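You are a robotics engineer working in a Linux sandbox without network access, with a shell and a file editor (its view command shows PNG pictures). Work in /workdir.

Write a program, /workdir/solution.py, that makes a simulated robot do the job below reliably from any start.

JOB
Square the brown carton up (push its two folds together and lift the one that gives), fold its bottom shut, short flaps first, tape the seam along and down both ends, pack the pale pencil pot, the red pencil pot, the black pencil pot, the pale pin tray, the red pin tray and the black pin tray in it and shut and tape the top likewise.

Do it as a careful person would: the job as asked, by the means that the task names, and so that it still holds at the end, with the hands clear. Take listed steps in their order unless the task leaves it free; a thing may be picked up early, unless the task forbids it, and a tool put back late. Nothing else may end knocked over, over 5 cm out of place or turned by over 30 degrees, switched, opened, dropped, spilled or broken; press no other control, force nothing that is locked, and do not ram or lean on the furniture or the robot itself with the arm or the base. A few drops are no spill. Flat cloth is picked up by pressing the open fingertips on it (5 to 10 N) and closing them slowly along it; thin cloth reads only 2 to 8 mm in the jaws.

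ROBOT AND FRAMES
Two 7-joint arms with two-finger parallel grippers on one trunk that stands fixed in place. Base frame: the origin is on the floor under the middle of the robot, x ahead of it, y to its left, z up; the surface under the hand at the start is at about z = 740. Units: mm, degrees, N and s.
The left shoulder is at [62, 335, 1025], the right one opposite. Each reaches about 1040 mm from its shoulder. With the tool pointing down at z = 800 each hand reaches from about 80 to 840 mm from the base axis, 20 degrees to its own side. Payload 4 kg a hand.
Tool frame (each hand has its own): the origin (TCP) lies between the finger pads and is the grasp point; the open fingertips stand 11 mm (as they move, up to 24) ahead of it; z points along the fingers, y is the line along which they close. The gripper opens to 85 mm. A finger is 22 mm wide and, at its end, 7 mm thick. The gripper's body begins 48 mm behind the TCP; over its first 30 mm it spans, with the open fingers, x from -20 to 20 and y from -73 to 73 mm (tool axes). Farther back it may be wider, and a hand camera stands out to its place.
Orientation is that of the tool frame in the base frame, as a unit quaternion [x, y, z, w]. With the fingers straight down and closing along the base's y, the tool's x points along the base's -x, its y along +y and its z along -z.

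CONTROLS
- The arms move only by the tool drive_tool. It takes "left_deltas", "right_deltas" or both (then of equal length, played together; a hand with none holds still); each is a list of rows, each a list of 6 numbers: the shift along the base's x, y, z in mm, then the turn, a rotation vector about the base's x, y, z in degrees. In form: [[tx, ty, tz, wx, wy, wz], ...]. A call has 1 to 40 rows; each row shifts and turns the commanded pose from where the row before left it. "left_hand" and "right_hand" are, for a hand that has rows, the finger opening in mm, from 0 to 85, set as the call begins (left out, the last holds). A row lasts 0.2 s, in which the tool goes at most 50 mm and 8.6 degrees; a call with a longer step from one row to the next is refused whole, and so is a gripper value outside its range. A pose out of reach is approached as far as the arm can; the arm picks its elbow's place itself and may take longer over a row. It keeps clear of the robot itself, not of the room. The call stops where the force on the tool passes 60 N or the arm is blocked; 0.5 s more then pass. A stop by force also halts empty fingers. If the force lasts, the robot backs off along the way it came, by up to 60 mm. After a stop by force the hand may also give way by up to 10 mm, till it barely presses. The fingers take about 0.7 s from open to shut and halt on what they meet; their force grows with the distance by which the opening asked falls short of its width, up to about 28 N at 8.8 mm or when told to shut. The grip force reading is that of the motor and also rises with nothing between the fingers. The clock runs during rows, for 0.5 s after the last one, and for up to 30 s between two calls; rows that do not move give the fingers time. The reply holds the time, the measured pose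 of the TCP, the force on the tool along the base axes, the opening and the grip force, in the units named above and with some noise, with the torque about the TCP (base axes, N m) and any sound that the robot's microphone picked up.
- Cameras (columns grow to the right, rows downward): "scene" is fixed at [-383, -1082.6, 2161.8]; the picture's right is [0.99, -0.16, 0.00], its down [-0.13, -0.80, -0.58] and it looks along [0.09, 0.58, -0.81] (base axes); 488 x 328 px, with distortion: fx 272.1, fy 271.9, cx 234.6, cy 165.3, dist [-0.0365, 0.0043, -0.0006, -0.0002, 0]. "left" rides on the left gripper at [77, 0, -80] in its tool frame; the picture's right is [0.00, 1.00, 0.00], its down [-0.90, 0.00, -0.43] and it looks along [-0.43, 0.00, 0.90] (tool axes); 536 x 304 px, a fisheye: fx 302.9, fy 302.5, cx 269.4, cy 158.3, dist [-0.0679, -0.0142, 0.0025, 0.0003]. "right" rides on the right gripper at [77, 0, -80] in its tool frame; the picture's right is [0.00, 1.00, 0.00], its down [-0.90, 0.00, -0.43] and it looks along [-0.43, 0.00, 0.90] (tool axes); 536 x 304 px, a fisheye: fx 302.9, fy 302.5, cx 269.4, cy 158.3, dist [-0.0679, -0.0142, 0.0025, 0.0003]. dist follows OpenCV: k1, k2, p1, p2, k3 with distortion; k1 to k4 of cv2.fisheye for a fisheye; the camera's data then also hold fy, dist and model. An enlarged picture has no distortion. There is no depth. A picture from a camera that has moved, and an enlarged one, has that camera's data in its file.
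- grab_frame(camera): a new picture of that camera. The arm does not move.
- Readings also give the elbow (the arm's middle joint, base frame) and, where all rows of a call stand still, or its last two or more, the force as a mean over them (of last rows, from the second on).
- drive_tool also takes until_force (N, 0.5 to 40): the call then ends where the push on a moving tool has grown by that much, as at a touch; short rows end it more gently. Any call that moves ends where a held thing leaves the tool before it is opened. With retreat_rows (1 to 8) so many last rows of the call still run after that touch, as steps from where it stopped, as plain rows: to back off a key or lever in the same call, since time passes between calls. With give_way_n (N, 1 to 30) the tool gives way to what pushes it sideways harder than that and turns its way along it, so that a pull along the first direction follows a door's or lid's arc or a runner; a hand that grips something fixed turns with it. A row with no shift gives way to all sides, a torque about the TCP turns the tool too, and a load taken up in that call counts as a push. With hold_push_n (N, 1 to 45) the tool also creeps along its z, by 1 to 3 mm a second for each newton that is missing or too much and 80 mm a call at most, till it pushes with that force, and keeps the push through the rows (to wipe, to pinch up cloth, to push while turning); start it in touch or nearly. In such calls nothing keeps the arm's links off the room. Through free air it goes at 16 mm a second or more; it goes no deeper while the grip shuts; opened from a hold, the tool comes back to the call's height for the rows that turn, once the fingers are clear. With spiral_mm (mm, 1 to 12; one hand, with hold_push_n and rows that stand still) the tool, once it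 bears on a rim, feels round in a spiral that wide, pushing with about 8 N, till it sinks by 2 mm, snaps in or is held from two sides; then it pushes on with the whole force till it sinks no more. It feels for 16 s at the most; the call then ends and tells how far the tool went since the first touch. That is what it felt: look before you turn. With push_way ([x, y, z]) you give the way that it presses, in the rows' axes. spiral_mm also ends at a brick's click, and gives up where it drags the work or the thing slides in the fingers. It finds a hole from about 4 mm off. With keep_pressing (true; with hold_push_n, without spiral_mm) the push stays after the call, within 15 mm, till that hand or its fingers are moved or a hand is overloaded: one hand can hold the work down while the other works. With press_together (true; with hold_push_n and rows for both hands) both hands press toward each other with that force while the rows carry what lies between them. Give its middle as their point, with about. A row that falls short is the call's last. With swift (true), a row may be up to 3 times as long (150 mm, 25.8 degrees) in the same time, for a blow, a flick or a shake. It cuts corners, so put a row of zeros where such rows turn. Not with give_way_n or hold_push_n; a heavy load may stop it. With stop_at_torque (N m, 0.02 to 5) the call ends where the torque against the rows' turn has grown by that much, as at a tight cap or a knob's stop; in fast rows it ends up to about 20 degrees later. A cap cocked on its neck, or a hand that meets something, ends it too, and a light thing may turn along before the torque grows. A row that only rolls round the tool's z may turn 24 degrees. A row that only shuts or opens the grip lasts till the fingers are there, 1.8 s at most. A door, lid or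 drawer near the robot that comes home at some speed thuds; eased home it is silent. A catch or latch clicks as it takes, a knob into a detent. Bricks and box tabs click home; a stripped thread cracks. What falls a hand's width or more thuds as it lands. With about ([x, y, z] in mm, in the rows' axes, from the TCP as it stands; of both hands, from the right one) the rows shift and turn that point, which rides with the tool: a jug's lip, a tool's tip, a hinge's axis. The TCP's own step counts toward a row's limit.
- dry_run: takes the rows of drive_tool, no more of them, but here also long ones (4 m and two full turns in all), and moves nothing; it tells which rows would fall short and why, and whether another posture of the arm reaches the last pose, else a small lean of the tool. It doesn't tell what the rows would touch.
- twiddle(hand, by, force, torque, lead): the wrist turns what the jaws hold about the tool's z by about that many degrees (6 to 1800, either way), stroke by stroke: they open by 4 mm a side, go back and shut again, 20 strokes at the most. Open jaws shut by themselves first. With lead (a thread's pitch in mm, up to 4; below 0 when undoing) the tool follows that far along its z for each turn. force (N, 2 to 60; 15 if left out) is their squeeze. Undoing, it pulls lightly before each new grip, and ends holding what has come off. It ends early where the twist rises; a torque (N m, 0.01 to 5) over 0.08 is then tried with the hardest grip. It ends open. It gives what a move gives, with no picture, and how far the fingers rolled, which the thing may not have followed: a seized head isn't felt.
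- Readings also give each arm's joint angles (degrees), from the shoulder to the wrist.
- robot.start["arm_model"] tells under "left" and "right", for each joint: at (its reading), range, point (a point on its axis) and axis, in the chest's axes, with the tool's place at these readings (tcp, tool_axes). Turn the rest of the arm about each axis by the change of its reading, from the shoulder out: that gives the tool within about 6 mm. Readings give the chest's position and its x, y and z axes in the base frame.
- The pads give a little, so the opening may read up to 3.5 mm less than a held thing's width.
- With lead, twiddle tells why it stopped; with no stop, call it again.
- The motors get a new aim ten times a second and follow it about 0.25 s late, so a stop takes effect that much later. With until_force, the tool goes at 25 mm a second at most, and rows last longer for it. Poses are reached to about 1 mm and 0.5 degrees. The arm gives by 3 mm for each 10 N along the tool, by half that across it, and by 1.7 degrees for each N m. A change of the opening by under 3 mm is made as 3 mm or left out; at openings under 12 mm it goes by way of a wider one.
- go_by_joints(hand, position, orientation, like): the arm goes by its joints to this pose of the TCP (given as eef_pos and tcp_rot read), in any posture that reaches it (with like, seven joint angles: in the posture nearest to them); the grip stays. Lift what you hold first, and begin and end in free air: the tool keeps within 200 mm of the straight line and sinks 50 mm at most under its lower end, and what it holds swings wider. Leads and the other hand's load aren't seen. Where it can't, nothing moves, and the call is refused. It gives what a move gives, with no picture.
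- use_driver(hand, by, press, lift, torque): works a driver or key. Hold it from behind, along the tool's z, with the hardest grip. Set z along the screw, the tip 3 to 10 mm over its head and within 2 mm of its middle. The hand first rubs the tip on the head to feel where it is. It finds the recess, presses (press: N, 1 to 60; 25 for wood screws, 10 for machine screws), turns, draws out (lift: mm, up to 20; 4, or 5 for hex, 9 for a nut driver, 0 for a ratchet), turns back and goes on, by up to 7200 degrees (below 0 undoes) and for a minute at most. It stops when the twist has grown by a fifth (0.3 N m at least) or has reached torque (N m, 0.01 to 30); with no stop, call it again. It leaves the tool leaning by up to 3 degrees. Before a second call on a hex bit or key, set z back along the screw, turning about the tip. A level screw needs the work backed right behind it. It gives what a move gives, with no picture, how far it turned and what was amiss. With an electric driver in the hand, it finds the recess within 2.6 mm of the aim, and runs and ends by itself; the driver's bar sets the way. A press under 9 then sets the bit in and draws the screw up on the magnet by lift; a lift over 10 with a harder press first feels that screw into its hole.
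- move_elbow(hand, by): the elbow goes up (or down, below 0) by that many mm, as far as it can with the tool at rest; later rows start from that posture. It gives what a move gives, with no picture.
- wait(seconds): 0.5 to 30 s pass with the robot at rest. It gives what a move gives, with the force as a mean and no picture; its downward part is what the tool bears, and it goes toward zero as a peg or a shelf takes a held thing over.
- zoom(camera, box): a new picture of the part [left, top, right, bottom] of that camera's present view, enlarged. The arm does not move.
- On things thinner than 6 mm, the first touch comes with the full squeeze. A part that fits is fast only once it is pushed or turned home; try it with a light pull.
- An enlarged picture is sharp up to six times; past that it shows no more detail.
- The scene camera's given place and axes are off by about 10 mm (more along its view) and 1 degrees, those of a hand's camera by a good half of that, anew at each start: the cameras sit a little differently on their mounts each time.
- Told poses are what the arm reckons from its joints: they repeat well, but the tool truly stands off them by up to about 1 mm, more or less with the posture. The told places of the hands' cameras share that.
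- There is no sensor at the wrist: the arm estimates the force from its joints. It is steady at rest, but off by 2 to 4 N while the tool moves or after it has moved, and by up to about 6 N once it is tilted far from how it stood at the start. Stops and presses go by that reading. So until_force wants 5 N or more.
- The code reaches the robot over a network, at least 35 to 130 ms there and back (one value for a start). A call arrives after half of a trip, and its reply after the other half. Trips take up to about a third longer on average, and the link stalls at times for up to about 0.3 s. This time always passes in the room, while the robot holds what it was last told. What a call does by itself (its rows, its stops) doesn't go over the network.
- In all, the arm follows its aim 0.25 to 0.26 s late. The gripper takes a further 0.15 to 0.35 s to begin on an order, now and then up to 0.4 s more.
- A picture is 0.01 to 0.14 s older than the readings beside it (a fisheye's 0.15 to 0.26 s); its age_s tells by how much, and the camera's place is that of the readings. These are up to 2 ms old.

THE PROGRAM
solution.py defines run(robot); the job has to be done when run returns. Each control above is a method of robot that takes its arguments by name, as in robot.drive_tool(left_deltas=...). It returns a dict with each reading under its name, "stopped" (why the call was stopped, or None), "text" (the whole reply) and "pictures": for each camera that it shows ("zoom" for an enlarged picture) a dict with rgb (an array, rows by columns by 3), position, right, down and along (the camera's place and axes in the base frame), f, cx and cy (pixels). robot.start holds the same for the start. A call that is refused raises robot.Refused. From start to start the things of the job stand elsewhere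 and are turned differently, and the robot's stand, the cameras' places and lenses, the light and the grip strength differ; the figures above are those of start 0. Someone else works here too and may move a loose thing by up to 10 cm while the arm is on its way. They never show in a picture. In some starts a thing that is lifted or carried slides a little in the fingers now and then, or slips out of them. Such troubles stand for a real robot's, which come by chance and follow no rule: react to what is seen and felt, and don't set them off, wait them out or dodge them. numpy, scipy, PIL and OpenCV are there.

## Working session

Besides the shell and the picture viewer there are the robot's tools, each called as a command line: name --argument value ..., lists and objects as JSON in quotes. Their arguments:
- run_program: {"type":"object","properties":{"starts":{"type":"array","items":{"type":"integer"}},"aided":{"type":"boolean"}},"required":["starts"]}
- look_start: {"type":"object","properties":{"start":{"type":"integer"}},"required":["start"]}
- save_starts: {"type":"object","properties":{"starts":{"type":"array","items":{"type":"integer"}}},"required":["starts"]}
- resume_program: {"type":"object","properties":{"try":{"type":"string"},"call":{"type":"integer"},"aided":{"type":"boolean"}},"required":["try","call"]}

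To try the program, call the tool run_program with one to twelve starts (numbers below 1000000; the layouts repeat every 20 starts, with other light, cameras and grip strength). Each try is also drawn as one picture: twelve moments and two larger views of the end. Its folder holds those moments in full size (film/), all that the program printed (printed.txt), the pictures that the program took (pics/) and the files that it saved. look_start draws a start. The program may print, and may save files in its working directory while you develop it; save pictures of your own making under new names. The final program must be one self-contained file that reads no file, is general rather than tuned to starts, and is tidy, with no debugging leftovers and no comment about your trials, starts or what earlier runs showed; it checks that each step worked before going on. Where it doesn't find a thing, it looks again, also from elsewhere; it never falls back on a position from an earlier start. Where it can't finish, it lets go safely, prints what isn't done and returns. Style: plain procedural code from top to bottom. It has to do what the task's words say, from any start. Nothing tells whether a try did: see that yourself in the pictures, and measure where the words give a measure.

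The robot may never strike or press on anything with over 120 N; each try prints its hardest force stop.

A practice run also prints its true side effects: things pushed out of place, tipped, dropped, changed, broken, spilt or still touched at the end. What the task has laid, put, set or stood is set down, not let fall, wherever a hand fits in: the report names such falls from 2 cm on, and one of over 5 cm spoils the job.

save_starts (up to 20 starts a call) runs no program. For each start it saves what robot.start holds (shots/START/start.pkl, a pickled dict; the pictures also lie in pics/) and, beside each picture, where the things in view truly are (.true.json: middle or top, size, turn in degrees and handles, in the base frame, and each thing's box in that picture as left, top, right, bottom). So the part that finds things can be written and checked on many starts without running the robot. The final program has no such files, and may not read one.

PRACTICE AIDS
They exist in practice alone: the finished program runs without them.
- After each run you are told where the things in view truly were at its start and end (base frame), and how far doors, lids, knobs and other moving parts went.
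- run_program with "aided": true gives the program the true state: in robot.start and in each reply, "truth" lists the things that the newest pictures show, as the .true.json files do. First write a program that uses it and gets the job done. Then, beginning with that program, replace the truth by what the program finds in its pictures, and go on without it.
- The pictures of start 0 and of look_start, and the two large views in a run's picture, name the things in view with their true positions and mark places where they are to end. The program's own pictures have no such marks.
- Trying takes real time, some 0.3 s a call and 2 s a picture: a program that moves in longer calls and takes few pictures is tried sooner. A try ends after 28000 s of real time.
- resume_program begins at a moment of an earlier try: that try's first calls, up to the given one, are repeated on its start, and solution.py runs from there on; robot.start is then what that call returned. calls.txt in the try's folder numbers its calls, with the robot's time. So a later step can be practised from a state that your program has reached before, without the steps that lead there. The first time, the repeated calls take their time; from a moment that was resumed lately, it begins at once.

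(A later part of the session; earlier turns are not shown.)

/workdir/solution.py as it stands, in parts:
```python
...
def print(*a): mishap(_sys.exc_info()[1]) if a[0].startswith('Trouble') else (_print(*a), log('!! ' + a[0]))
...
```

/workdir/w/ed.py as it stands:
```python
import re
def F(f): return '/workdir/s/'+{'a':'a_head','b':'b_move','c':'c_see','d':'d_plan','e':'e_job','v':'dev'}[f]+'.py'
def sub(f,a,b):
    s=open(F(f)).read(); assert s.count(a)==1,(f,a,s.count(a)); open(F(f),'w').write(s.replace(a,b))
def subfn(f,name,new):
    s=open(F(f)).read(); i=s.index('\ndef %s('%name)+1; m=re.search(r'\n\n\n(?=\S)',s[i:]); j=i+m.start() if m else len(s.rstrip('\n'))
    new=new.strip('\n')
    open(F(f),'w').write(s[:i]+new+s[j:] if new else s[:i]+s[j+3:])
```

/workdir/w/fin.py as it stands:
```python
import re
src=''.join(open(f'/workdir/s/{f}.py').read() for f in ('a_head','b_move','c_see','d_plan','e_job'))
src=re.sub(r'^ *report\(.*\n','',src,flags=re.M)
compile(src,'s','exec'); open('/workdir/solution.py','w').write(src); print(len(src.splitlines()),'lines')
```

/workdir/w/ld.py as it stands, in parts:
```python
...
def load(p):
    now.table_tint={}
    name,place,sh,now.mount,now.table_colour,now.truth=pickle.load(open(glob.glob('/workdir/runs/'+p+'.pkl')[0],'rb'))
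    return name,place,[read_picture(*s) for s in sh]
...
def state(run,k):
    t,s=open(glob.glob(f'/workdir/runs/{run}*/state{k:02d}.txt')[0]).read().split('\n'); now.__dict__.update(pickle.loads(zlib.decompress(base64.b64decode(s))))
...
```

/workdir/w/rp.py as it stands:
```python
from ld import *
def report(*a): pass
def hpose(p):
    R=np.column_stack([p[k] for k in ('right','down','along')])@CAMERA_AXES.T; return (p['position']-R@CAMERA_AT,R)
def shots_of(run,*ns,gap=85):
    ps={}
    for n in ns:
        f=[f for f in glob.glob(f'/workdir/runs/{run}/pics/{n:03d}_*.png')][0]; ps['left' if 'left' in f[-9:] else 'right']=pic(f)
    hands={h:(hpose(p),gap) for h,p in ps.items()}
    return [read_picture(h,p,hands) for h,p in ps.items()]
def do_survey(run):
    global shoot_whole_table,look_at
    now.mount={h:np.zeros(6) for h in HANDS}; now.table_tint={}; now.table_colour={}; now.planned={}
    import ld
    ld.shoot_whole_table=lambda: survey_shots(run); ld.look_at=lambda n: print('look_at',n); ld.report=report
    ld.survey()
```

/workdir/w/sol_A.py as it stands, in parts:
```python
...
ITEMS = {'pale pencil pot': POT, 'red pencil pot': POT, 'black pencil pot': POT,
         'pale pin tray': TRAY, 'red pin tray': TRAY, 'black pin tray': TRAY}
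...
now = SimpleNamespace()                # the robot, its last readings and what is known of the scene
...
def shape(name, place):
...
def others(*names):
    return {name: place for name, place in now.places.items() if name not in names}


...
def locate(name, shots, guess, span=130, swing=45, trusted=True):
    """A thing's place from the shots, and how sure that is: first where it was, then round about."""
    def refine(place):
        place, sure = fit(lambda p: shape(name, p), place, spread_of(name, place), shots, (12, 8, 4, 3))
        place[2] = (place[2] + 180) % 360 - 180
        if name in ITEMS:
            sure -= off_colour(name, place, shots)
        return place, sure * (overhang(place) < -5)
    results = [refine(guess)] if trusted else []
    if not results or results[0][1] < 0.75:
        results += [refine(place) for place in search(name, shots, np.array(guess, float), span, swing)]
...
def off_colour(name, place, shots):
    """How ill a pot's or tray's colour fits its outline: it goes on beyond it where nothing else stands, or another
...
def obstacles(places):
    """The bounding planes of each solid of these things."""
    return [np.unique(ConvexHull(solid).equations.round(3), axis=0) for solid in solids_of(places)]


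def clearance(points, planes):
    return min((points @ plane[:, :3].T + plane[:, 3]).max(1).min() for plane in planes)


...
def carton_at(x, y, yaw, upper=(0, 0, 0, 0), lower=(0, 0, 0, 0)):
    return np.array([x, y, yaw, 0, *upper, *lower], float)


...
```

```bash
cd /workdir/w; python3 - <<'E'
from ed import *
sub('c',"""            sure -= off_colour(name, place, shots)
""","""            sure -= off_colour(name, place, shots)
        if name in ITEMS and name == now.lost:
            sure *= clearance(shape(name, place)[0].mean(0)[None], obstacles(others(name))) > 8
""")
E
OMP_NUM_THREADS=1 python3 - <<'E'
from rp import *
state('x138',14); now.lost='pale pin tray'; now.fallen={now.lost}
for f in sorted(glob.glob('/workdir/runs/101_start138/v*.pkl')):
    name,place,sh=load(f[14:-4])
    if name==now.lost and place[1]<-700: now.places[name]=place; print(place,locate(name,sh,place))
run='095_start138'; do_survey(run); now.places.pop('flat carton'); now.places['upright carton']=carton_at(404,-383,-88,(0,0,-16,-16),(90,)*4)
for n in list(ITEMS)[:3]: now.places.pop(n)
print(locate(now.lost,shots_of(run,348)+shots_of(run,350),np.array([430.,-100,0]),130,180))
E
cd ..; cp -r s s_bak17; python3 w/fin.py; python3 w/lint.py; grep -c "report\|truth\|open(" solution.py; md5sum solution.py; cp solution.py w/sol_B.py; diff w/sol_A.py solution.py
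```

```text
[ 504.42 -720.15  179.52] (array([ 529.82, -655.75,  150.76]), np.float64(0.037037037037037035))
[ 503.06 -722.63 -179.51   90.     -0.     -0.01] (array([ 498.9 , -710.05, -125.62,   90.  ,   -0.  ,   -0.01]), np.float64(0.25))
[ 504.87 -718.16  177.8 ] (array([ 620.24, -585.74, -139.06]), np.float64(0.045454545454545456))
[ 483.91 -716.8   179.56    0.     89.99    0.  ] (array([ 595.84, -563.75,  131.02,    0.01,   89.99,   -0.  ]), np.float64(0.25))
[ 505.21 -726.64  178.13   90.      0.     -0.  ] (array([ 595.52, -565.42, -146.61,   90.  ,   -0.  ,   -0.01]), np.float64(0.3125))
(array([ 451.08, -146.8 , -122.86]), np.float64(1.0))
2084 lines
undefined set()
unused ['run'] []
long [(237, 126), (1119, 126), (1341, 126), (1836, 126)] 2095
0
8a9c98383c67d316e340fbc0ef8c9466  solution.py
35a36
> RIGHTMOST = -440                       # the least y at which both hands can work at the standing carton
454c455,456
<     """A picture with its colours taken relative to the table's, and the hands masked out."""
---
>     """A picture with its colours taken relative to the table's, and the hands masked out.
>     The table is the greenest large thing in each camera's first picture."""
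457c459,460
<     table = (green > 1.2 * red) & (blue > 1.08 * red) & (green > 40)
---
>     tint = now.table_tint.setdefault(hand, np.percentile((green / red)[green > 40], 95))
>     table = (green > 0.85 * tint * red) & (green > 40)
648a652,653
>         if name in ITEMS and name == now.lost:
>             sure *= clearance(shape(name, place)[0].mean(0)[None], obstacles(others(name))) > 8
656a662,664
>     if name == 'upright carton' and guess[6:8].max() < 30 and 0.3 < sure < 0.9:     # a shift may pass for leaning flaps
>         results += [refine(np.r_[best[:2] + length * heading(best[2])[1][:2], best[2], guess[3:]])
>                     for length in (-40, -20, 20, 40)]
821a830,837
> def pushing_path(name, place):
>     """The right hand's path as two fingertips on its right end push the standing carton 80 mm along itself."""
>     middle, axes = carton_frame(name, place)
>     u = axes[:, 0]
>     pose = touching(middle + HALF_LENGTH * u + 10 * UP, u, turn(u, 20) @ tool_axes(-UP * cos(12) - u * sin(12), u), 85)
>     return [shifted(pose, off * u + rise * UP) for off, rise in ((35, 130), (25, 0), (-80, 0), (-50, 0), (-40, 130))]
> 
> 
1654a1671,1681
> def push_left(name):
>     stand_by('left')
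>     come_near(name, lambda: {'right': pushing_path(name, now.places[name])}, 85)
>     place = now.places[name]
>     path = pushing_path(name, place)
>     descend({'right': path[1:2]}, 10)
>     move({'right': path[2:]}, step=6, give=15)
>     now.places[name] = np.r_[place[:2] - 80 * heading(place[2])[0][:2], place[2:]]
>     look_at(name)
> 
> 
1656,1658c1683,1691
<     """Return the standing carton to its place, if it has been pushed away from there."""
<     if apart(now.places[name], now.planned[name]) > 55:
<         carry(name, np.r_[now.planned[name][:3], now.places[name][3:]])
---
>     """Return the standing carton to its place, if it has been pushed away from there. The nearer that is to the
>     robot, the less the arms can make up for. Far to the right, the left hand does not get at the carton."""
>     goal = np.r_[now.planned[name][:3], now.places[name][3:]]
>     for _ in range(4):
>         if apart(now.places[name], goal) < np.clip(goal[0] - 340, 12, 55):
>             return
>         if now.places[name][1] > RIGHTMOST:
>             return carry(name, goal)
>         push_left(name)
1727a1761,1762
>     if now.places[name][0] < 345 or now.places[name][1] < RIGHTMOST:
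>         bring_back(name)
1849a1885,1892
> def seen_under(hand):
>     """Whether the hand sees the carton under it, where it was."""
>     expected = now.places[carton()]
>     still = glance(carton(), [hand], 16)
>     now.places[carton()] = expected
>     return still
> 
> 
1873,1875c1916,1919
<     expected = now.places[carton()]
<     if goal is None and glance(carton(), [hand], 16):
<         now.places[carton()] = expected
---
>     if goal is None and not seen_under(hand):
>         look_at(carton())
>         stand_by(other(hand))
>         travel({hand: path()[-2:]}, height=1020)
1884c1928,1934
<     move({hand: [above]}, step=25)
---
>     move({hand: [above]}, step=25, rest=1)
>     expected = now.places[carton()]
>     if goal is None and not seen_under(hand):
>         look_at(carton())
>         if apart(now.places[carton()], expected) > 25:
>             now.places[name], now.lost, now.lost_at = np.r_[put[0][:2], expected[2]], name, put[0]
>             raise Failed(f'the carton has moved, so the {name} may stand beside it')
1950c2000,2002
<         move({hand: [raised(hand, now.aim[hand], 1090)]}, step=25, rest=1, give=np.inf)
---
>         high = raised(hand, now.aim[hand], 1090)
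>         clear_of_trunk = shifted(high, [max(0, 330 - high[0][0]), 0, 0])
>         move({hand: [high, clear_of_trunk]}, step=25, rest=1, give=np.inf)
1992c2044
<             if count:
---
>             if count and step is not survey:
2006c2058,2059
<     now.table_colour, now.planned, now.fallen, now.blocked, now.untidy = {}, {}, set(), [], False
---
>     now.table_tint, now.table_colour, now.planned = {}, {}, {}
>     now.fallen, now.blocked, now.untidy = set(), [], False
```

```bash
cd /workdir && md5sum solution.py w/sol_B.py && python3 -c "import ast;ast.parse(open('solution.py').read());print('ok')" && wc -l solution.py
```

```text
8a9c98383c67d316e340fbc0ef8c9466  solution.py
8a9c98383c67d316e340fbc0ef8c9466  w/sol_B.py
ok
2084 solution.py
```

run_program --starts '[139,137,140,142,143,144,145,148,150,151,157,158]'

```text
start 139: the program ran to its end; ended at 1112 s after 416 calls; force stops 0; side effects: none; picture: runs/102_start139/film.png
truly, at the start (base frame, mm): brown carton middle [399.0, -247.0, 742.0], turned -106.0 degrees; pale pencil pot middle [526.0, 191.0, 775.0], turned -63.0 degrees; brown carton inside top [358.0, -236.0, 823.0], turned -106.0 degrees; red pencil pot middle [348.0, 62.0, 775.0], turned -94.0 degrees; black pencil pot middle [412.0, -35.0, 775.0], turned -96.0 degrees; pale pin tray middle [311.0, -55.0, 757.0], turned -6.0 degrees; red pin tray middle [487.0, 53.0, 757.0], turned 83.0 degrees; black pin tray middle [635.0, -64.0, 757.0], turned 103.0 degrees; brown carton left top flap middle [489.0, -242.0, 748.0], turned to 0.0 degrees (shut 90.0, open 0.0); brown carton front top flap middle [484.0, -272.0, 742.0], turned to 0.0 degrees (shut 90.0, open 0.0); brown carton left wall middle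 [407.0, -218.0, 748.0], turned to 2.0 degrees (shut 90.0, open 0.0); leaflet middle [680.0, -397.0, 873.0], turned -99.0 degrees; brown carton back top flap middle [440.0, -426.0, 751.0], turned to 0.0 degrees (shut 90.0, open 0.0); brown carton back wall middle [355.0, -401.0, 751.0], turned to 178.0 degrees (shut 90.0, open 0.0); brown carton left bottom flap middle [325.0, -195.0, 748.0], turned to 0.0 degrees (shut 90.0, open 0.0); brown carton front bottom flap middle [313.0, -223.0, 742.0], turned to 0.0 degrees (shut 90.0, open 0.0)
truly, at the end (base frame, mm): brown carton middle [493.0, -377.0, 790.0], turned -89.0 degrees; peen hammer middle [328.0, 562.0, 788.0], turned -90.0 degrees; red tape gun middle [476.0, -719.0, 769.0], turned -2.0 degrees; brown carton right top flap middle [412.0, -452.0, 834.0], turned to 89.9 degrees (shut 90.0, open 0.0); paper label middle [546.0, 570.0, 816.0], turned -90.0 degrees; brown carton right wall middle [413.0, -492.0, 790.0], turned to 88.8 degrees (shut 90.0, open 0.0); brown carton back top flap middle [370.0, -383.0, 838.0], turned to 90.1 degrees (shut 90.0, open 0.0); brown carton front top flap middle [452.0, -378.0, 838.0], turned to 90.2 degrees (shut 90.0, open 0.0); label feeder middle [599.0, 570.0, 777.0], turned -90.0 degrees; brown carton back wall middle [330.0, -383.0, 790.0], turned to 91.2 degrees (shut 90.0, open 0.0)
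truly, parts that move: brown carton left top flap turns from 90 (shut) to 0 (open) degrees: 0 at the start, 0 to 94.1 on the way, 89.9 at the end; brown carton front top flap turns from 90 (shut) to 0 (open) degrees: 0 at the start, -34.8 to 90.3 on the way, 90.2 at the end; brown carton left wall turns from 90 (shut) to 0 (open) degrees: 2 at the start, 2 to 133.7 on the way, 88.8 at the end; brown carton back top flap turns from 90 (shut) to 0 (open) degrees: 0 at the start, -41.8 to 90.4 on the way, 90.1 at the end; brown carton back wall turns from 90 (shut) to 0 (open) degrees: 178 at the start, 46.3 to 178 on the way, 91.2 at the end; brown carton left bottom flap turns from 90 (shut) to 0 (open) degrees: 0 at the start, 0 to 93.4 on the way, 89.7 at the end; brown carton front bottom flap turns from 90 (shut) to 0 (open) degrees: 0 at the start, 0 to 90.4 on the way, 90 at the end; brown carton back bottom flap turns from 90 (shut) to 0 (open) degrees: 0 at the start, -3.4 to 90.3 on the way, 90 at the end

start 137: the program ran to its end; ended at 1215 s after 455 calls; force stops 0; side effects: none; picture: runs/102_start137/film.png
truly, at the start (base frame, mm): brown carton middle [339.0, -158.0, 742.0], turned -82.0 degrees; pale pencil pot middle [378.0, 190.0, 775.0], turned -90.0 degrees; brown carton inside top [297.0, -164.0, 823.0], turned -82.0 degrees; red pencil pot middle [525.0, 189.0, 775.0], turned -163.0 degrees; black pencil pot middle [695.0, 141.0, 775.0], turned -176.0 degrees; pale pin tray middle [314.0, 29.0, 757.0], turned -144.0 degrees; red pin tray middle [467.0, 38.0, 757.0], turned 124.0 degrees; black pin tray middle [590.0, 54.0, 757.0], turned 164.0 degrees; brown carton left top flap middle [419.0, -116.0, 748.0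], turned to 0.0 degrees (shut 90.0, open 0.0); brown carton front top flap middle [427.0, -146.0, 742.0], turned to 0.0 degrees (shut 90.0, open 0.0); brown carton left wall middle [335.0, -128.0, 748.0], turned to 2.0 degrees (shut 90.0, open 0.0); brown carton back top flap middle [450.0, -304.0, 751.0], turned to 0.0 degrees (shut 90.0, open 0.0); brown carton back wall middle [362.0, -316.0, 751.0], turned to 178.0 degrees (shut 90.0, open 0.0); brown carton left bottom flap middle [250.0, -140.0, 748.0], turned to 0.0 degrees (shut 90.0, open 0.0); brown carton front bottom flap middle [251.0, -171.0, 742.0], turned to 0.0 degrees (shut 90.0, open 0.0); brown carton back bottom flap middle [274.0, -329.0, 751.0], turned to 0.0 degrees (shut 90.0, open 0.0)
truly, at the end (base frame, mm): brown carton middle [441.0, -360.0, 790.0], turned -90.0 degrees; peen hammer middle [328.0, 662.0, 788.0], turned -90.0 degrees; paper label middle [546.0, 670.0, 816.0], turned -90.0 degrees; brown carton right top flap middle [360.0, -432.0, 834.0], turned to 90.0 degrees (shut 90.0, open 0.0); brown carton right wall middle [360.0, -473.0, 790.0], turned to 89.7 degrees (shut 90.0, open 0.0); red tape gun middle [474.0, -534.0, 769.0], turned 18.0 degrees; label feeder middle [599.0, 670.0, 777.0], turned -90.0 degrees; brown carton back top flap middle [318.0, -361.0, 838.0], turned to 90.2 degrees (shut 90.0, open 0.0); brown carton front top flap middle [400.0, -360.0, 838.0], turned to 90.3 degrees (shut 90.0, open 0.0)
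truly, parts that move: brown carton left top flap turns from 90 (shut) to 0 (open) degrees: 0 at the start, 0 to 93.5 on the way, 90 at the end; brown carton front top flap turns from 90 (shut) to 0 (open) degrees: 0 at the start, -39.8 to 90.3 on the way, 90.3 at the end; brown carton left wall turns from 90 (shut) to 0 (open) degrees: 2 at the start, 2 to 133.5 on the way, 89.7 at the end; brown carton back top flap turns from 90 (shut) to 0 (open) degrees: 0 at the start, -36.2 to 90.5 on the way, 90.2 at the end; brown carton back wall turns from 90 (shut) to 0 (open) degrees: 178 at the start, 46.5 to 178 on the way, 90.3 at the end; brown carton left bottom flap turns from 90 (shut) to 0 (open) degrees: 0 at the start, 0 to 93.3 on the way, 89.7 at the end; brown carton front bottom flap turns from 90 (shut) to 0 (open) degrees: 0 at the start, 0 to 90.4 on the way, 90 at the end; brown carton back bottom flap turns from 90 (shut) to 0 (open) degrees: 0 at the start, -4.1 to 90.3 on the way, 90 at the end

start 140: the program ran to its end; ended at 1243 s after 468 calls; force stops 0; side effects: none; picture: runs/102_start140/film.png
truly, at the start (base frame, mm): brown carton middle [473.0, -307.0, 742.0], turned -105.0 degrees; pale pencil pot middle [357.0, 175.0, 775.0], turned 55.0 degrees; brown carton inside top [432.0, -296.0, 823.0], turned -105.0 degrees; red pencil pot middle [357.0, 45.0, 775.0], turned -108.0 degrees; black pencil pot middle [603.0, 117.0, 775.0], turned -4.0 degrees; pale pin tray middle [345.0, -67.0, 757.0], turned -99.0 degrees; red pin tray middle [484.0, -78.0, 757.0], turned -170.0 degrees; black pin tray middle [511.0, 44.0, 757.0], turned -16.0 degrees; brown carton left wall middle [481.0, -278.0, 748.0],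 turned to 2.0 degrees (shut 90.0, open 0.0); brown carton left bottom flap middle [399.0, -256.0, 748.0], turned to 0.0 degrees (shut 90.0, open 0.0); brown carton front bottom flap middle [387.0, -284.0, 742.0], turned to 0.0 degrees (shut 90.0, open 0.0); brown carton left top flap middle [563.0, -301.0, 748.0], turned to 0.0 degrees (shut 90.0, open 0.0); brown carton front top flap middle [558.0, -331.0, 742.0], turned to 0.0 degrees (shut 90.0, open 0.0); brown carton back wall middle [431.0, -462.0, 751.0], turned to 178.0 degrees (shut 90.0, open 0.0); brown carton back bottom flap middle [345.0, -438.0, 751.0], turned to 0.0 degrees (shut 90.0, open 0.0); brown carton back top flap middle [516.0, -485.0, 751.0], turned to 0.0 degrees (shut 90.0, open 0.0)
truly, at the end (base frame, mm): brown carton middle [555.0, -328.0, 790.0], turned -81.0 degrees; pale pencil pot middle [507.0, -270.0, 782.0], turned 10.0 degrees; brown carton inside top [474.0, -340.0, 748.0], turned -81.0 degrees; red pencil pot middle [519.0, -330.0, 778.0], turned -171.0 degrees; black pencil pot middle [614.0, -239.0, 766.0], turned 112.0 degrees; pale pin tray middle [345.0, -67.0, 757.0], turned -99.0 degrees; red pin tray middle [484.0, -78.0, 757.0], turned -170.0 degrees; black pin tray middle [511.0, 44.0, 757.0], turned -16.0 degrees; brown carton right top flap middle [491.0, -453.0, 875.0], turned to -0.0 degrees (shut 90.0, open 0.0); red tape gun middle [488.0, -706.0, 769.0], turned 23.0 degrees; paper label middle [546.0, 570.0, 816.0], turned -90.0 degrees; brown carton back top flap middle [384.0, -358.0, 878.0], turned to -13.4 degrees (shut 90.0, open 0.0); brown carton right wall middle [491.0, -453.0, 790.0], turned to 88.5 degrees (shut 90.0, open 0.0); label feeder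 middle [599.0, 570.0, 777.0], turned -90.0 degrees
truly, parts that move: brown carton left wall turns from 90 (shut) to 0 (open) degrees: 2 at the start, 2 to 133.9 on the way, 88.5 at the end; brown carton left bottom flap turns from 90 (shut) to 0 (open) degrees: 0 at the start, 0 to 93.2 on the way, 89.7 at the end; brown carton front bottom flap turns from 90 (shut) to 0 (open) degrees: 0 at the start, 0 to 90.4 on the way, 89.9 at the end; brown carton left top flap turns from 90 (shut) to 0 (open) degrees: 0 at the start, 0 to 0 on the way, 0 at the end; brown carton front top flap turns from 90 (shut) to 0 (open) degrees: 0 at the start, -44.1 to 1.8 on the way, -16.5 at the end; brown carton back wall turns from 90 (shut) to 0 (open) degrees: 178 at the start, 46.1 to 178 on the way, 91.5 at the end; brown carton back bottom flap turns from 90 (shut) to 0 (open) degrees: 0 at the start, -3.2 to 90.3 on the way, 90 at the end; brown carton back top flap turns from 90 (shut) to 0 (open) degrees: 0 at the start, -32.8 to 1.5 on the way, -13.4 at the end
Trouble while trying to pack the black pencil pot: the black pencil pot has slipped out of the fingers
Trouble while trying to pack the black pencil pot: something is in the way of the fingers
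Trouble while trying to pack the black pencil pot: something is in the way of the fingers
Trouble while trying to pack the black pencil pot: something is in the way of the fingers
Trouble while trying to pack the black pencil pot: something is in the way of the fingers
Trouble while trying to pack the black pencil pot: something is in the way of the fingers
Trouble while trying to pack the black pencil pot: something is in the way of the fingers
Trouble while trying to pack the black pencil pot: something is in the way of the fingers
Trouble while trying to pack the black pencil pot: something is in the way of the fingers
Not done: pack the black pencil pot; pack the pale pin tray; pack the red pin tray; pack the black pin tray; fold its top shut; tape its top; put the tape gun back

start 142: the program ran to its end; ended at 1295 s after 491 calls; force stops 0; side effects: none; picture: runs/102_start142/film.png
truly, at the start (base frame, mm): brown carton middle [504.0, -306.0, 742.0], turned -107.0 degrees; pale pencil pot middle [535.0, -93.0, 775.0], turned 177.0 degrees; brown carton inside top [464.0, -294.0, 823.0], turned -107.0 degrees; red pencil pot middle [612.0, -90.0, 775.0], turned -3.0 degrees; black pencil pot middle [374.0, 14.0, 775.0], turned -6.0 degrees; pale pin tray middle [432.0, -80.0, 757.0], turned -145.0 degrees; red pin tray middle [495.0, 113.0, 757.0], turned 23.0 degrees; black pin tray middle [646.0, 167.0, 757.0], turned 43.0 degrees; brown carton left bottom flap middle [432.0, -253.0, 748.0], turned to 0.0 degrees (shut 90.0, open 0.0); brown carton left wall middle [513.0, -277.0, 748.0], turned to 2.0 degrees (shut 90.0, open 0.0); brown carton front bottom flap middle [419.0, -280.0, 742.0], turned to 0.0 degrees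 (shut 90.0, open 0.0); brown carton left top flap middle [594.0, -301.0, 748.0], turned to 0.0 degrees (shut 90.0, open 0.0); brown carton front top flap middle [590.0, -331.0, 742.0], turned to 0.0 degrees (shut 90.0, open 0.0); brown carton back bottom flap middle [374.0, -434.0, 751.0], turned to 0.0 degrees (shut 90.0, open 0.0); brown carton back wall middle [459.0, -459.0, 751.0], turned to 178.0 degrees (shut 90.0, open 0.0); brown carton back top flap middle [544.0, -484.0, 751.0], turned to 0.0 degrees (shut 90.0, open 0.0)
truly, at the end (base frame, mm): brown carton middle [481.0, -379.0, 790.0], turned -89.0 degrees; peen hammer middle [378.0, 562.0, 788.0], turned -90.0 degrees; brown carton right top flap middle [400.0, -453.0, 834.0], turned to 89.9 degrees (shut 90.0, open 0.0); brown carton right wall middle [402.0, -494.0, 790.0], turned to 88.9 degrees (shut 90.0, open 0.0); red tape gun middle [498.0, -693.0, 769.0], turned 9.0 degrees; paper label middle [596.0, 570.0, 816.0], turned -90.0 degrees; brown carton back top flap middle [359.0, -384.0, 838.0], turned to 90.1 degrees (shut 90.0, open 0.0); brown carton front top flap middle [441.0, -380.0, 838.0], turned to 90.2 degrees (shut 90.0, open 0.0); brown carton back wall middle [318.0, -385.0, 790.0], turned to 91.1 degrees (shut 90.0, open 0.0)
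truly, parts that move: brown carton left bottom flap turns from 90 (shut) to 0 (open) degrees: 0 at the start, 0 to 93.6 on the way, 89.7 at the end; brown carton left wall turns from 90 (shut) to 0 (open) degrees: 2 at the start, 2 to 134.2 on the way, 88.9 at the end; brown carton front bottom flap turns from 90 (shut) to 0 (open) degrees: 0 at the start, 0 to 90.4 on the way, 90 at the end; brown carton left top flap turns from 90 (shut) to 0 (open) degrees: 0 at the start, 0 to 94.3 on the way, 89.9 at the end; brown carton front top flap turns from 90 (shut) to 0 (open) degrees: 0 at the start, -40.7 to 90.3 on the way, 90.2 at the end; brown carton back bottom flap turns from 90 (shut) to 0 (open) degrees: 0 at the start, -3.8 to 90.3 on the way, 90 at the end; brown carton back wall turns from 90 (shut) to 0 (open) degrees: 178 at the start, 45.8 to 178 on the way, 91.1 at the end; brown carton back top flap turns from 90 (shut) to 0 (open) degrees: 0 at the start, -35.5 to 90.4 on the way, 90.1 at the end
Trouble while trying to stand it bottom up: the carton is not fast between the hands
Trouble while trying to pack the black pencil pot: the right hand did not get where it should

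start 143: the program ran to its end; ended at 1311 s after 508 calls; force stops 0; side effects: none; picture: runs/102_start143/film.png
truly, at the start (base frame, mm): brown carton middle [373.0, -155.0, 742.0], turned -90.0 degrees; pale pencil pot middle [572.0, 179.0, 775.0], turned -32.0 degrees; brown carton inside top [331.0, -155.0, 823.0], turned -90.0 degrees; red pencil pot middle [383.0, 103.0, 775.0], turned -168.0 degrees; black pencil pot middle [235.0, 185.0, 775.0], turned 3.0 degrees; pale pin tray middle [545.0, -47.0, 757.0], turned -80.0 degrees; red pin tray middle [345.0, 256.0, 757.0], turned 152.0 degrees; black pin tray middle [581.0, 64.0, 757.0], turned 144.0 degrees; brown carton left top flap middle [458.0, -125.0, 748.0], turned to 0.0 degrees (shut 90.0, open 0.0); brown carton left wall middle [373.0, -125.0, 748.0], turned to 2.0 degrees (shut 90.0, open 0.0); brown carton front top flap middle [462.0, -155.0, 742.0], turned to 0.0 degrees (shut 90.0, open 0.0); brown carton back top flap middle [462.0, -315.0, 751.0], turned to 0.0 degrees (shut 90.0, open 0.0); brown carton back wall middle [373.0, -315.0, 751.0], turned to 178.0 degrees (shut 90.0, open 0.0); brown carton left bottom flap middle [288.0, -125.0, 748.0], turned to 0.0 degrees (shut 90.0, open 0.0); brown carton front bottom flap middle [284.0, -155.0, 742.0], turned to 0.0 degrees (shut 90.0, open 0.0); leaflet middle [707.0, -235.0, 873.0], turned -90.0 degrees
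truly, at the end (base frame, mm): brown carton middle [524.0, -271.0, 790.0], turned -70.0 degrees; paper label middle [496.0, 670.0, 816.0], turned -90.0 degrees; peen hammer middle [278.0, 662.0, 788.0], turned -90.0 degrees; red tape gun middle [392.0, -569.0, 769.0], turned 10.0 degrees; label feeder middle [549.0, 670.0, 777.0], turned -90.0 degrees; brown carton right top flap middle [472.0, -366.0, 834.0], turned to 90.0 degrees (shut 90.0, open 0.0)
truly, parts that move: brown carton left top flap turns from 90 (shut) to 0 (open) degrees: 0 at the start, 0 to 92 on the way, 89.9 at the end; brown carton left wall turns from 90 (shut) to 0 (open) degrees: 2 at the start, 2 to 134.4 on the way, 89.8 at the end; brown carton front top flap turns from 90 (shut) to 0 (open) degrees: 0 at the start, -35.3 to 90.3 on the way, 90.2 at the end; brown carton back top flap turns from 90 (shut) to 0 (open) degrees: 0 at the start, -40.7 to 90.3 on the way, 90.1 at the end; brown carton back wall turns from 90 (shut) to 0 (open) degrees: 178 at the start, 45.6 to 178 on the way, 90.2 at the end; brown carton left bottom flap turns from 90 (shut) to 0 (open) degrees: 0 at the start, 0 to 93.7 on the way, 89.7 at the end; brown carton front bottom flap turns from 90 (shut) to 0 (open) degrees: 0 at the start, 0 to 90.5 on the way, 90 at the end; brown carton back bottom flap turns from 90 (shut) to 0 (open) degrees: 0 at the start, -2.6 to 90.3 on the way, 90 at the end
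Trouble while trying to pack the black pencil pot: the black pencil pot is no longer under the hand
Trouble while trying to pack the black pencil pot: the black pencil pot is no longer under the hand

start 144: the program ran to its end; ended at 1349 s after 501 calls; force stops 0; side effects: none; picture: runs/102_start144/film.png
truly, at the start (base frame, mm): brown carton middle [381.0, -76.0, 742.0], turned -74.0 degrees; pale pencil pot middle [309.0, 294.0, 775.0], turned -42.0 degrees; brown carton inside top [341.0, -88.0, 823.0], turned -74.0 degrees; red pencil pot middle [541.0, 389.0, 775.0], turned 91.0 degrees; black pencil pot middle [590.0, 230.0, 775.0], turned 129.0 degrees; pale pin tray middle [363.0, 117.0, 757.0], turned -155.0 degrees; red pin tray middle [448.0, 235.0, 757.0], turned 152.0 degrees; black pin tray middle [553.0, 86.0, 757.0], turned -90.0 degrees; brown carton left top flap middle [454.0, -24.0, 748.0], turned to 0.0 degrees (shut 90.0, open 0.0); brown carton front top flap middle [466.0, -51.0, 742.0], turned to 0.0 degrees (shut 90.0, open 0.0); brown carton left wall middle [373.0, -47.0, 748.0], turned to 2.0 degrees (shut 90.0, open 0.0); brown carton back top flap middle [511.0, -205.0, 751.0], turned to 0.0 degrees (shut 90.0, open 0.0); brown carton back wall middle [426.0, -230.0, 751.0], turned to 178.0 degrees (shut 90.0, open 0.0); brown carton left bottom flap middle [291.0, -71.0, 748.0], turned to 0.0 degrees (shut 90.0, open 0.0); brown carton front bottom flap middle [296.0, -101.0, 742.0], turned to 0.0 degrees (shut 90.0, open 0.0); brown carton back bottom flap middle [340.0, -255.0, 751.0], turned to 0.0 degrees (shut 90.0, open 0.0)
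truly, at the end (base frame, mm): brown carton middle [436.0, -362.0, 790.0], turned -90.0 degrees; peen hammer middle [328.0, 762.0, 788.0], turned -90.0 degrees; paper label middle [546.0, 770.0, 816.0], turned -90.0 degrees; brown carton right top flap middle [355.0, -434.0, 834.0], turned to 90.0 degrees (shut 90.0, open 0.0); brown carton right wall middle [355.0, -475.0, 790.0], turned to 89.6 degrees (shut 90.0, open 0.0); label feeder middle [599.0, 770.0, 777.0], turned -90.0 degrees; brown carton back top flap middle [313.0, -364.0, 838.0], turned to 90.2 degrees (shut 90.0, open 0.0); brown carton front top flap middle [396.0, -362.0, 838.0], turned to 90.3 degrees (shut 90.0, open 0.0); red tape gun middle [524.0, -510.0, 769.0], turned -1.0 degrees
truly, parts that move: brown carton left top flap turns from 90 (shut) to 0 (open) degrees: 0 at the start, 0 to 94 on the way, 90 at the end; brown carton front top flap turns from 90 (shut) to 0 (open) degrees: 0 at the start, -44.2 to 90.3 on the way, 90.3 at the end; brown carton left wall turns from 90 (shut) to 0 (open) degrees: 2 at the start, 2 to 134.8 on the way, 89.6 at the end; brown carton back top flap turns from 90 (shut) to 0 (open) degrees: 0 at the start, -33 to 90.5 on the way, 90.2 at the end; brown carton back wall turns from 90 (shut) to 0 (open) degrees: 178 at the start, 45.2 to 178 on the way, 90.4 at the end; brown carton left bottom flap turns from 90 (shut) to 0 (open) degrees: 0 at the start, 0 to 93.3 on the way, 89.7 at the end; brown carton front bottom flap turns from 90 (shut) to 0 (open) degrees: 0 at the start, 0 to 90.4 on the way, 90 at the end; brown carton back bottom flap turns from 90 (shut) to 0 (open) degrees: 0 at the start, -3.8 to 90.3 on the way, 90 at the end

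start 145: the program ran to its end; ended at 1271 s after 506 calls; force stops 0; side effects: none; picture: runs/102_start145/film.png
truly, at the start (base frame, mm): brown carton middle [373.0, -55.0, 742.0], turned -90.0 degrees; pale pencil pot middle [498.0, 364.0, 775.0], turned 46.0 degrees; brown carton inside top [331.0, -55.0, 823.0], turned -90.0 degrees; red pencil pot middle [409.0, 317.0, 775.0], turned 32.0 degrees; black pencil pot middle [312.0, 293.0, 775.0], turned 23.0 degrees; pale pin tray middle [268.0, 160.0, 757.0], turned -118.0 degrees; red pin tray middle [415.0, 140.0, 757.0], turned -15.0 degrees; black pin tray middle [583.0, 216.0, 757.0], turned 24.0 degrees; brown carton left wall middle [373.0, -25.0, 748.0], turned to 2.0 degrees (shut 90.0, open 0.0); brown carton left top flap middle [458.0, -25.0, 748.0], turned to 0.0 degrees (shut 90.0, open 0.0); brown carton left bottom flap middle [288.0, -25.0, 748.0], turned to 0.0 degrees (shut 90.0, open 0.0); brown carton front top flap middle [462.0, -55.0, 742.0], turned to 0.0 degrees (shut 90.0, open 0.0); brown carton front bottom flap middle [284.0, -55.0, 742.0], turned to 0.0 degrees (shut 90.0, open 0.0); brown carton back wall middle [373.0, -215.0, 751.0], turned to 178.0 degrees (shut 90.0, open 0.0); paper label middle [496.0, 770.0, 816.0], turned -90.0 degrees; brown carton back top flap middle [462.0, -215.0, 751.0], turned to 0.0 degrees (shut 90.0, open 0.0)
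truly, at the end (base frame, mm): brown carton middle [516.0, -233.0, 790.0], turned -69.0 degrees; paper label middle [496.0, 770.0, 816.0], turned -90.0 degrees; peen hammer middle [278.0, 762.0, 788.0], turned -90.0 degrees; label feeder middle [549.0, 770.0, 777.0], turned -90.0 degrees; red tape gun middle [392.0, -479.0, 769.0], turned 10.0 degrees
truly, parts that move: brown carton left wall turns from 90 (shut) to 0 (open) degrees: 2 at the start, 2 to 133.6 on the way, 89.8 at the end; brown carton left top flap turns from 90 (shut) to 0 (open) degrees: 0 at the start, 0 to 94 on the way, 89.9 at the end; brown carton left bottom flap turns from 90 (shut) to 0 (open) degrees: 0 at the start, 0 to 93.5 on the way, 89.7 at the end; brown carton front top flap turns from 90 (shut) to 0 (open) degrees: 0 at the start, -40.4 to 90.3 on the way, 90.2 at the end; brown carton front bottom flap turns from 90 (shut) to 0 (open) degrees: 0 at the start, 0 to 90.4 on the way, 90 at the end; brown carton back wall turns from 90 (shut) to 0 (open) degrees: 178 at the start, 46.4 to 178 on the way, 90.2 at the end; brown carton back top flap turns from 90 (shut) to 0 (open) degrees: 0 at the start, -35.9 to 90.4 on the way, 90.1 at the end; brown carton back bottom flap turns from 90 (shut) to 0 (open) degrees: 0 at the start, -3 to 90.3 on the way, 90 at the end
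Trouble while trying to pack the red pencil pot: the red pencil pot is no longer under the hand

start 148: the program ran to its end; ended at 1142 s after 423 calls; force stops 0; side effects: none; picture: runs/102_start148/film.png
truly, at the start (base frame, mm): brown carton middle [346.0, -215.0, 742.0], turned -74.0 degrees; pale pencil pot middle [528.0, 208.0, 775.0], turned 137.0 degrees; brown carton inside top [306.0, -227.0, 823.0], turned -74.0 degrees; red pencil pot middle [618.0, -43.0, 775.0], turned 40.0 degrees; black pencil pot middle [351.0, 46.0, 775.0], turned 90.0 degrees; pale pin tray middle [291.0, 139.0, 757.0], turned 102.0 degrees; red pin tray middle [473.0, 45.0, 757.0], turned -133.0 degrees; black pin tray middle [640.0, 100.0, 757.0], turned -176.0 degrees; brown carton left top flap middle [419.0, -162.0, 748.0], turned to 0.0 degrees (shut 90.0, open 0.0); brown carton left wall middle [338.0, -186.0, 748.0], turned to 2.0 degrees (shut 90.0, open 0.0); brown carton front top flap middle [431.0, -190.0, 742.0], turned to 0.0 degrees (shut 90.0, open 0.0); brown carton back top flap middle [476.0, -344.0, 751.0], turned to 0.0 degrees (shut 90.0, open 0.0); brown carton back wall middle [390.0, -369.0, 751.0], turned to 178.0 degrees (shut 90.0, open 0.0); brown carton left bottom flap middle [256.0, -210.0, 748.0], turned to 0.0 degrees (shut 90.0, open 0.0); brown carton front bottom flap middle [261.0, -240.0, 742.0], turned to 0.0 degrees (shut 90.0, open 0.0); brown carton back bottom flap middle [305.0, -393.0, 751.0], turned to 0.0 degrees (shut 90.0, open 0.0)
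truly, at the end (base frame, mm): brown carton middle [520.0, -327.0, 790.0], turned -80.0 degrees; peen hammer middle [328.0, 562.0, 788.0], turned -90.0 degrees; paper label middle [546.0, 570.0, 816.0], turned -90.0 degrees; red tape gun middle [484.0, -663.0, 769.0], turned 11.0 degrees; brown carton right top flap middle [451.0, -413.0, 834.0], turned to 89.9 degrees (shut 90.0, open 0.0); brown carton right wall middle [459.0, -453.0, 790.0], turned to 88.9 degrees (shut 90.0, open 0.0); label feeder middle [599.0, 570.0, 777.0], turned -90.0 degrees; brown carton back top flap middle [399.0, -351.0, 838.0], turned to 90.1 degrees (shut 90.0, open 0.0)
truly, parts that move: brown carton left top flap turns from 90 (shut) to 0 (open) degrees: 0 at the start, 0 to 94.1 on the way, 89.9 at the end; brown carton left wall turns from 90 (shut) to 0 (open) degrees: 2 at the start, 2 to 134.1 on the way, 88.9 at the end; brown carton front top flap turns from 90 (shut) to 0 (open) degrees: 0 at the start, -41.2 to 90.3 on the way, 90.2 at the end; brown carton back top flap turns from 90 (shut) to 0 (open) degrees: 0 at the start, -34.5 to 90.4 on the way, 90.1 at the end; brown carton back wall turns from 90 (shut) to 0 (open) degrees: 178 at the start, 45.9 to 178 on the way, 91.1 at the end; brown carton left bottom flap turns from 90 (shut) to 0 (open) degrees: 0 at the start, 0 to 93.3 on the way, 89.7 at the end; brown carton front bottom flap turns from 90 (shut) to 0 (open) degrees: 0 at the start, 0 to 90.4 on the way, 90 at the end; brown carton back bottom flap turns from 90 (shut) to 0 (open) degrees: 0 at the start, -3.4 to 90.3 on the way, 90 at the end

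start 150: the program ran to its end; ended at 1294 s after 493 calls; force stops 0; side effects: none; picture: runs/102_start150/film.png
truly, at the start (base frame, mm): brown carton middle [426.0, -62.0, 742.0], turned -89.0 degrees; pale pencil pot middle [387.0, 217.0, 775.0], turned -5.0 degrees; brown carton inside top [384.0, -63.0, 823.0], turned -89.0 degrees; red pencil pot middle [470.0, 246.0, 775.0], turned 85.0 degrees; black pencil pot middle [471.0, 387.0, 775.0], turned 67.0 degrees; pale pin tray middle [631.0, 229.0, 757.0], turned -2.0 degrees; red pin tray middle [367.0, 352.0, 757.0], turned -110.0 degrees; black pin tray middle [411.0, 92.0, 757.0], turned -179.0 degrees; brown carton left bottom flap middle [341.0, -34.0, 748.0], turned to 0.0 degrees (shut 90.0, open 0.0); brown carton left wall middle [425.0, -32.0, 748.0], turned to 2.0 degrees (shut 90.0, open 0.0); brown carton front bottom flap middle [337.0, -64.0, 742.0], turned to 0.0 degrees (shut 90.0, open 0.0); paper label middle [546.0, 770.0, 816.0], turned -90.0 degrees; brown carton left top flap middle [510.0, -30.0, 748.0], turned to 0.0 degrees (shut 90.0, open 0.0); brown carton front top flap middle [515.0, -60.0, 742.0], turned to 0.0 degrees (shut 90.0, open 0.0); brown carton back bottom flap middle [340.0, -224.0, 751.0], turned to 0.0 degrees (shut 90.0, open 0.0); label feeder middle [599.0, 770.0, 777.0], turned -90.0 degrees
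truly, at the end (base frame, mm): brown carton middle [515.0, -271.0, 790.0], turned -69.0 degrees; peen hammer middle [328.0, 762.0, 788.0], turned -90.0 degrees; paper label middle [546.0, 770.0, 816.0], turned -90.0 degrees; label feeder middle [599.0, 770.0, 777.0], turned -90.0 degrees; brown carton right top flap middle [464.0, -367.0, 834.0], turned to 89.9 degrees (shut 90.0, open 0.0)
truly, parts that move: brown carton left bottom flap turns from 90 (shut) to 0 (open) degrees: 0 at the start, 0 to 93.5 on the way, 89.7 at the end; brown carton left wall turns from 90 (shut) to 0 (open) degrees: 2 at the start, 2 to 134 on the way, 89.7 at the end; brown carton front bottom flap turns from 90 (shut) to 0 (open) degrees: 0 at the start, 0 to 90.5 on the way, 90 at the end; brown carton left top flap turns from 90 (shut) to 0 (open) degrees: 0 at the start, 0 to 93.9 on the way, 89.9 at the end; brown carton front top flap turns from 90 (shut) to 0 (open) degrees: 0 at the start, -40.6 to 90.3 on the way, 90.2 at the end; brown carton back bottom flap turns from 90 (shut) to 0 (open) degrees: 0 at the start, -2.5 to 90.3 on the way, 90 at the end; brown carton back wall turns from 90 (shut) to 0 (open) degrees: 178 at the start, 46 to 178 on the way, 90.3 at the end; brown carton back top flap turns from 90 (shut) to 0 (open) degrees: 0 at the start, -35.5 to 90.5 on the way, 90.1 at the end

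start 151: the program ran to its end; ended at 1117 s after 400 calls; force stops 0; side effects: none; picture: runs/102_start151/film.png
truly, at the start (base frame, mm): brown carton middle [414.0, -228.0, 742.0], turned -99.0 degrees; pale pencil pot middle [227.0, 113.0, 775.0], turned 98.0 degrees; brown carton inside top [372.0, -221.0, 823.0], turned -99.0 degrees; red pencil pot middle [459.0, 10.0, 775.0], turned 152.0 degrees; black pencil pot middle [535.0, 145.0, 775.0], turned 62.0 degrees; pale pin tray middle [418.0, 167.0, 757.0], turned 126.0 degrees; red pin tray middle [247.0, -26.0, 757.0], turned -104.0 degrees; black pin tray middle [574.0, -9.0, 757.0], turned -3.0 degrees; brown carton back top flap middle [475.0, -401.0, 751.0], turned to 0.0 degrees (shut 90.0, open 0.0); brown carton back wall middle [388.0, -386.0, 751.0], turned to 178.0 degrees (shut 90.0, open 0.0); brown carton left top flap middle [503.0, -213.0, 748.0], turned to 0.0 degrees (shut 90.0, open 0.0); brown carton front top flap middle [501.0, -243.0, 742.0], turned to 0.0 degrees (shut 90.0, open 0.0); brown carton left wall middle [419.0, -199.0, 748.0], turned to 2.0 degrees (shut 90.0, open 0.0); leaflet middle [707.0, -335.0, 873.0], turned -90.0 degrees; brown carton back bottom flap middle [300.0, -371.0, 751.0], turned to 0.0 degrees (shut 90.0, open 0.0); brown carton left bottom flap middle [335.0, -185.0, 748.0], turned to 0.0 degrees (shut 90.0, open 0.0)
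truly, at the end (base frame, mm): brown carton middle [550.0, -328.0, 790.0], turned -79.0 degrees; peen hammer middle [278.0, 562.0, 788.0], turned -90.0 degrees; red tape gun middle [394.0, -672.0, 769.0], turned 10.0 degrees; paper label middle [496.0, 570.0, 816.0], turned -90.0 degrees; label feeder middle [549.0, 570.0, 777.0], turned -90.0 degrees; brown carton right top flap middle [483.0, -413.0, 834.0], turned to 90.0 degrees (shut 90.0, open 0.0); brown carton right wall middle [490.0, -453.0, 790.0], turned to 89.7 degrees (shut 90.0, open 0.0); brown carton back top flap middle [429.0, -351.0, 838.0], turned to 90.2 degrees (shut 90.0, open 0.0)
truly, parts that move: brown carton back top flap turns from 90 (shut) to 0 (open) degrees: 0 at the start, -40.2 to 90.5 on the way, 90.2 at the end; brown carton back wall turns from 90 (shut) to 0 (open) degrees: 178 at the start, 46.4 to 178 on the way, 90.3 at the end; brown carton left top flap turns from 90 (shut) to 0 (open) degrees: 0 at the start, 0 to 94.5 on the way, 90 at the end; brown carton front top flap turns from 90 (shut) to 0 (open) degrees: 0 at the start, -35.9 to 90.3 on the way, 90.3 at the end; brown carton left wall turns from 90 (shut) to 0 (open) degrees: 2 at the start, 2 to 133.6 on the way, 89.7 at the end; brown carton back bottom flap turns from 90 (shut) to 0 (open) degrees: 0 at the start, -3.4 to 90.3 on the way, 90 at the end; brown carton left bottom flap turns from 90 (shut) to 0 (open) degrees: 0 at the start, 0 to 93.9 on the way, 89.7 at the end; brown carton front bottom flap turns from 90 (shut) to 0 (open) degrees: 0 at the start, 0 to 90.5 on the way, 90 at the end

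start 157: the program ran to its end; ended at 1274 s after 502 calls; force stops 0; side effects: none; picture: runs/102_start157/film.png
truly, at the start (base frame, mm): brown carton middle [339.0, -158.0, 742.0], turned -82.0 degrees; pale pencil pot middle [378.0, 190.0, 775.0], turned -90.0 degrees; brown carton inside top [297.0, -164.0, 823.0], turned -82.0 degrees; red pencil pot middle [525.0, 189.0, 775.0], turned -163.0 degrees; black pencil pot middle [695.0, 141.0, 775.0], turned -176.0 degrees; pale pin tray middle [314.0, 29.0, 757.0], turned -144.0 degrees; red pin tray middle [467.0, 38.0, 757.0], turned 124.0 degrees; black pin tray middle [590.0, 54.0, 757.0], turned 164.0 degrees; brown carton front top flap middle [427.0, -146.0, 742.0], turned to 0.0 degrees (shut 90.0, open 0.0); brown carton back top flap middle [450.0, -304.0, 751.0], turned to 0.0 degrees (shut 90.0, open 0.0); brown carton left top flap middle [419.0, -116.0, 748.0], turned to 0.0 degrees (shut 90.0, open 0.0); brown carton back wall middle [362.0, -316.0, 751.0], turned to 178.0 degrees (shut 90.0, open 0.0); leaflet middle [777.0, -232.0, 873.0], turned -85.0 degrees; brown carton left wall middle [335.0, -128.0, 748.0], turned to 2.0 degrees (shut 90.0, open 0.0); brown carton left bottom flap middle [250.0, -140.0, 748.0], turned to 0.0 degrees (shut 90.0, open 0.0); brown carton front bottom flap middle [251.0, -171.0, 742.0], turned to 0.0 degrees (shut 90.0, open 0.0)
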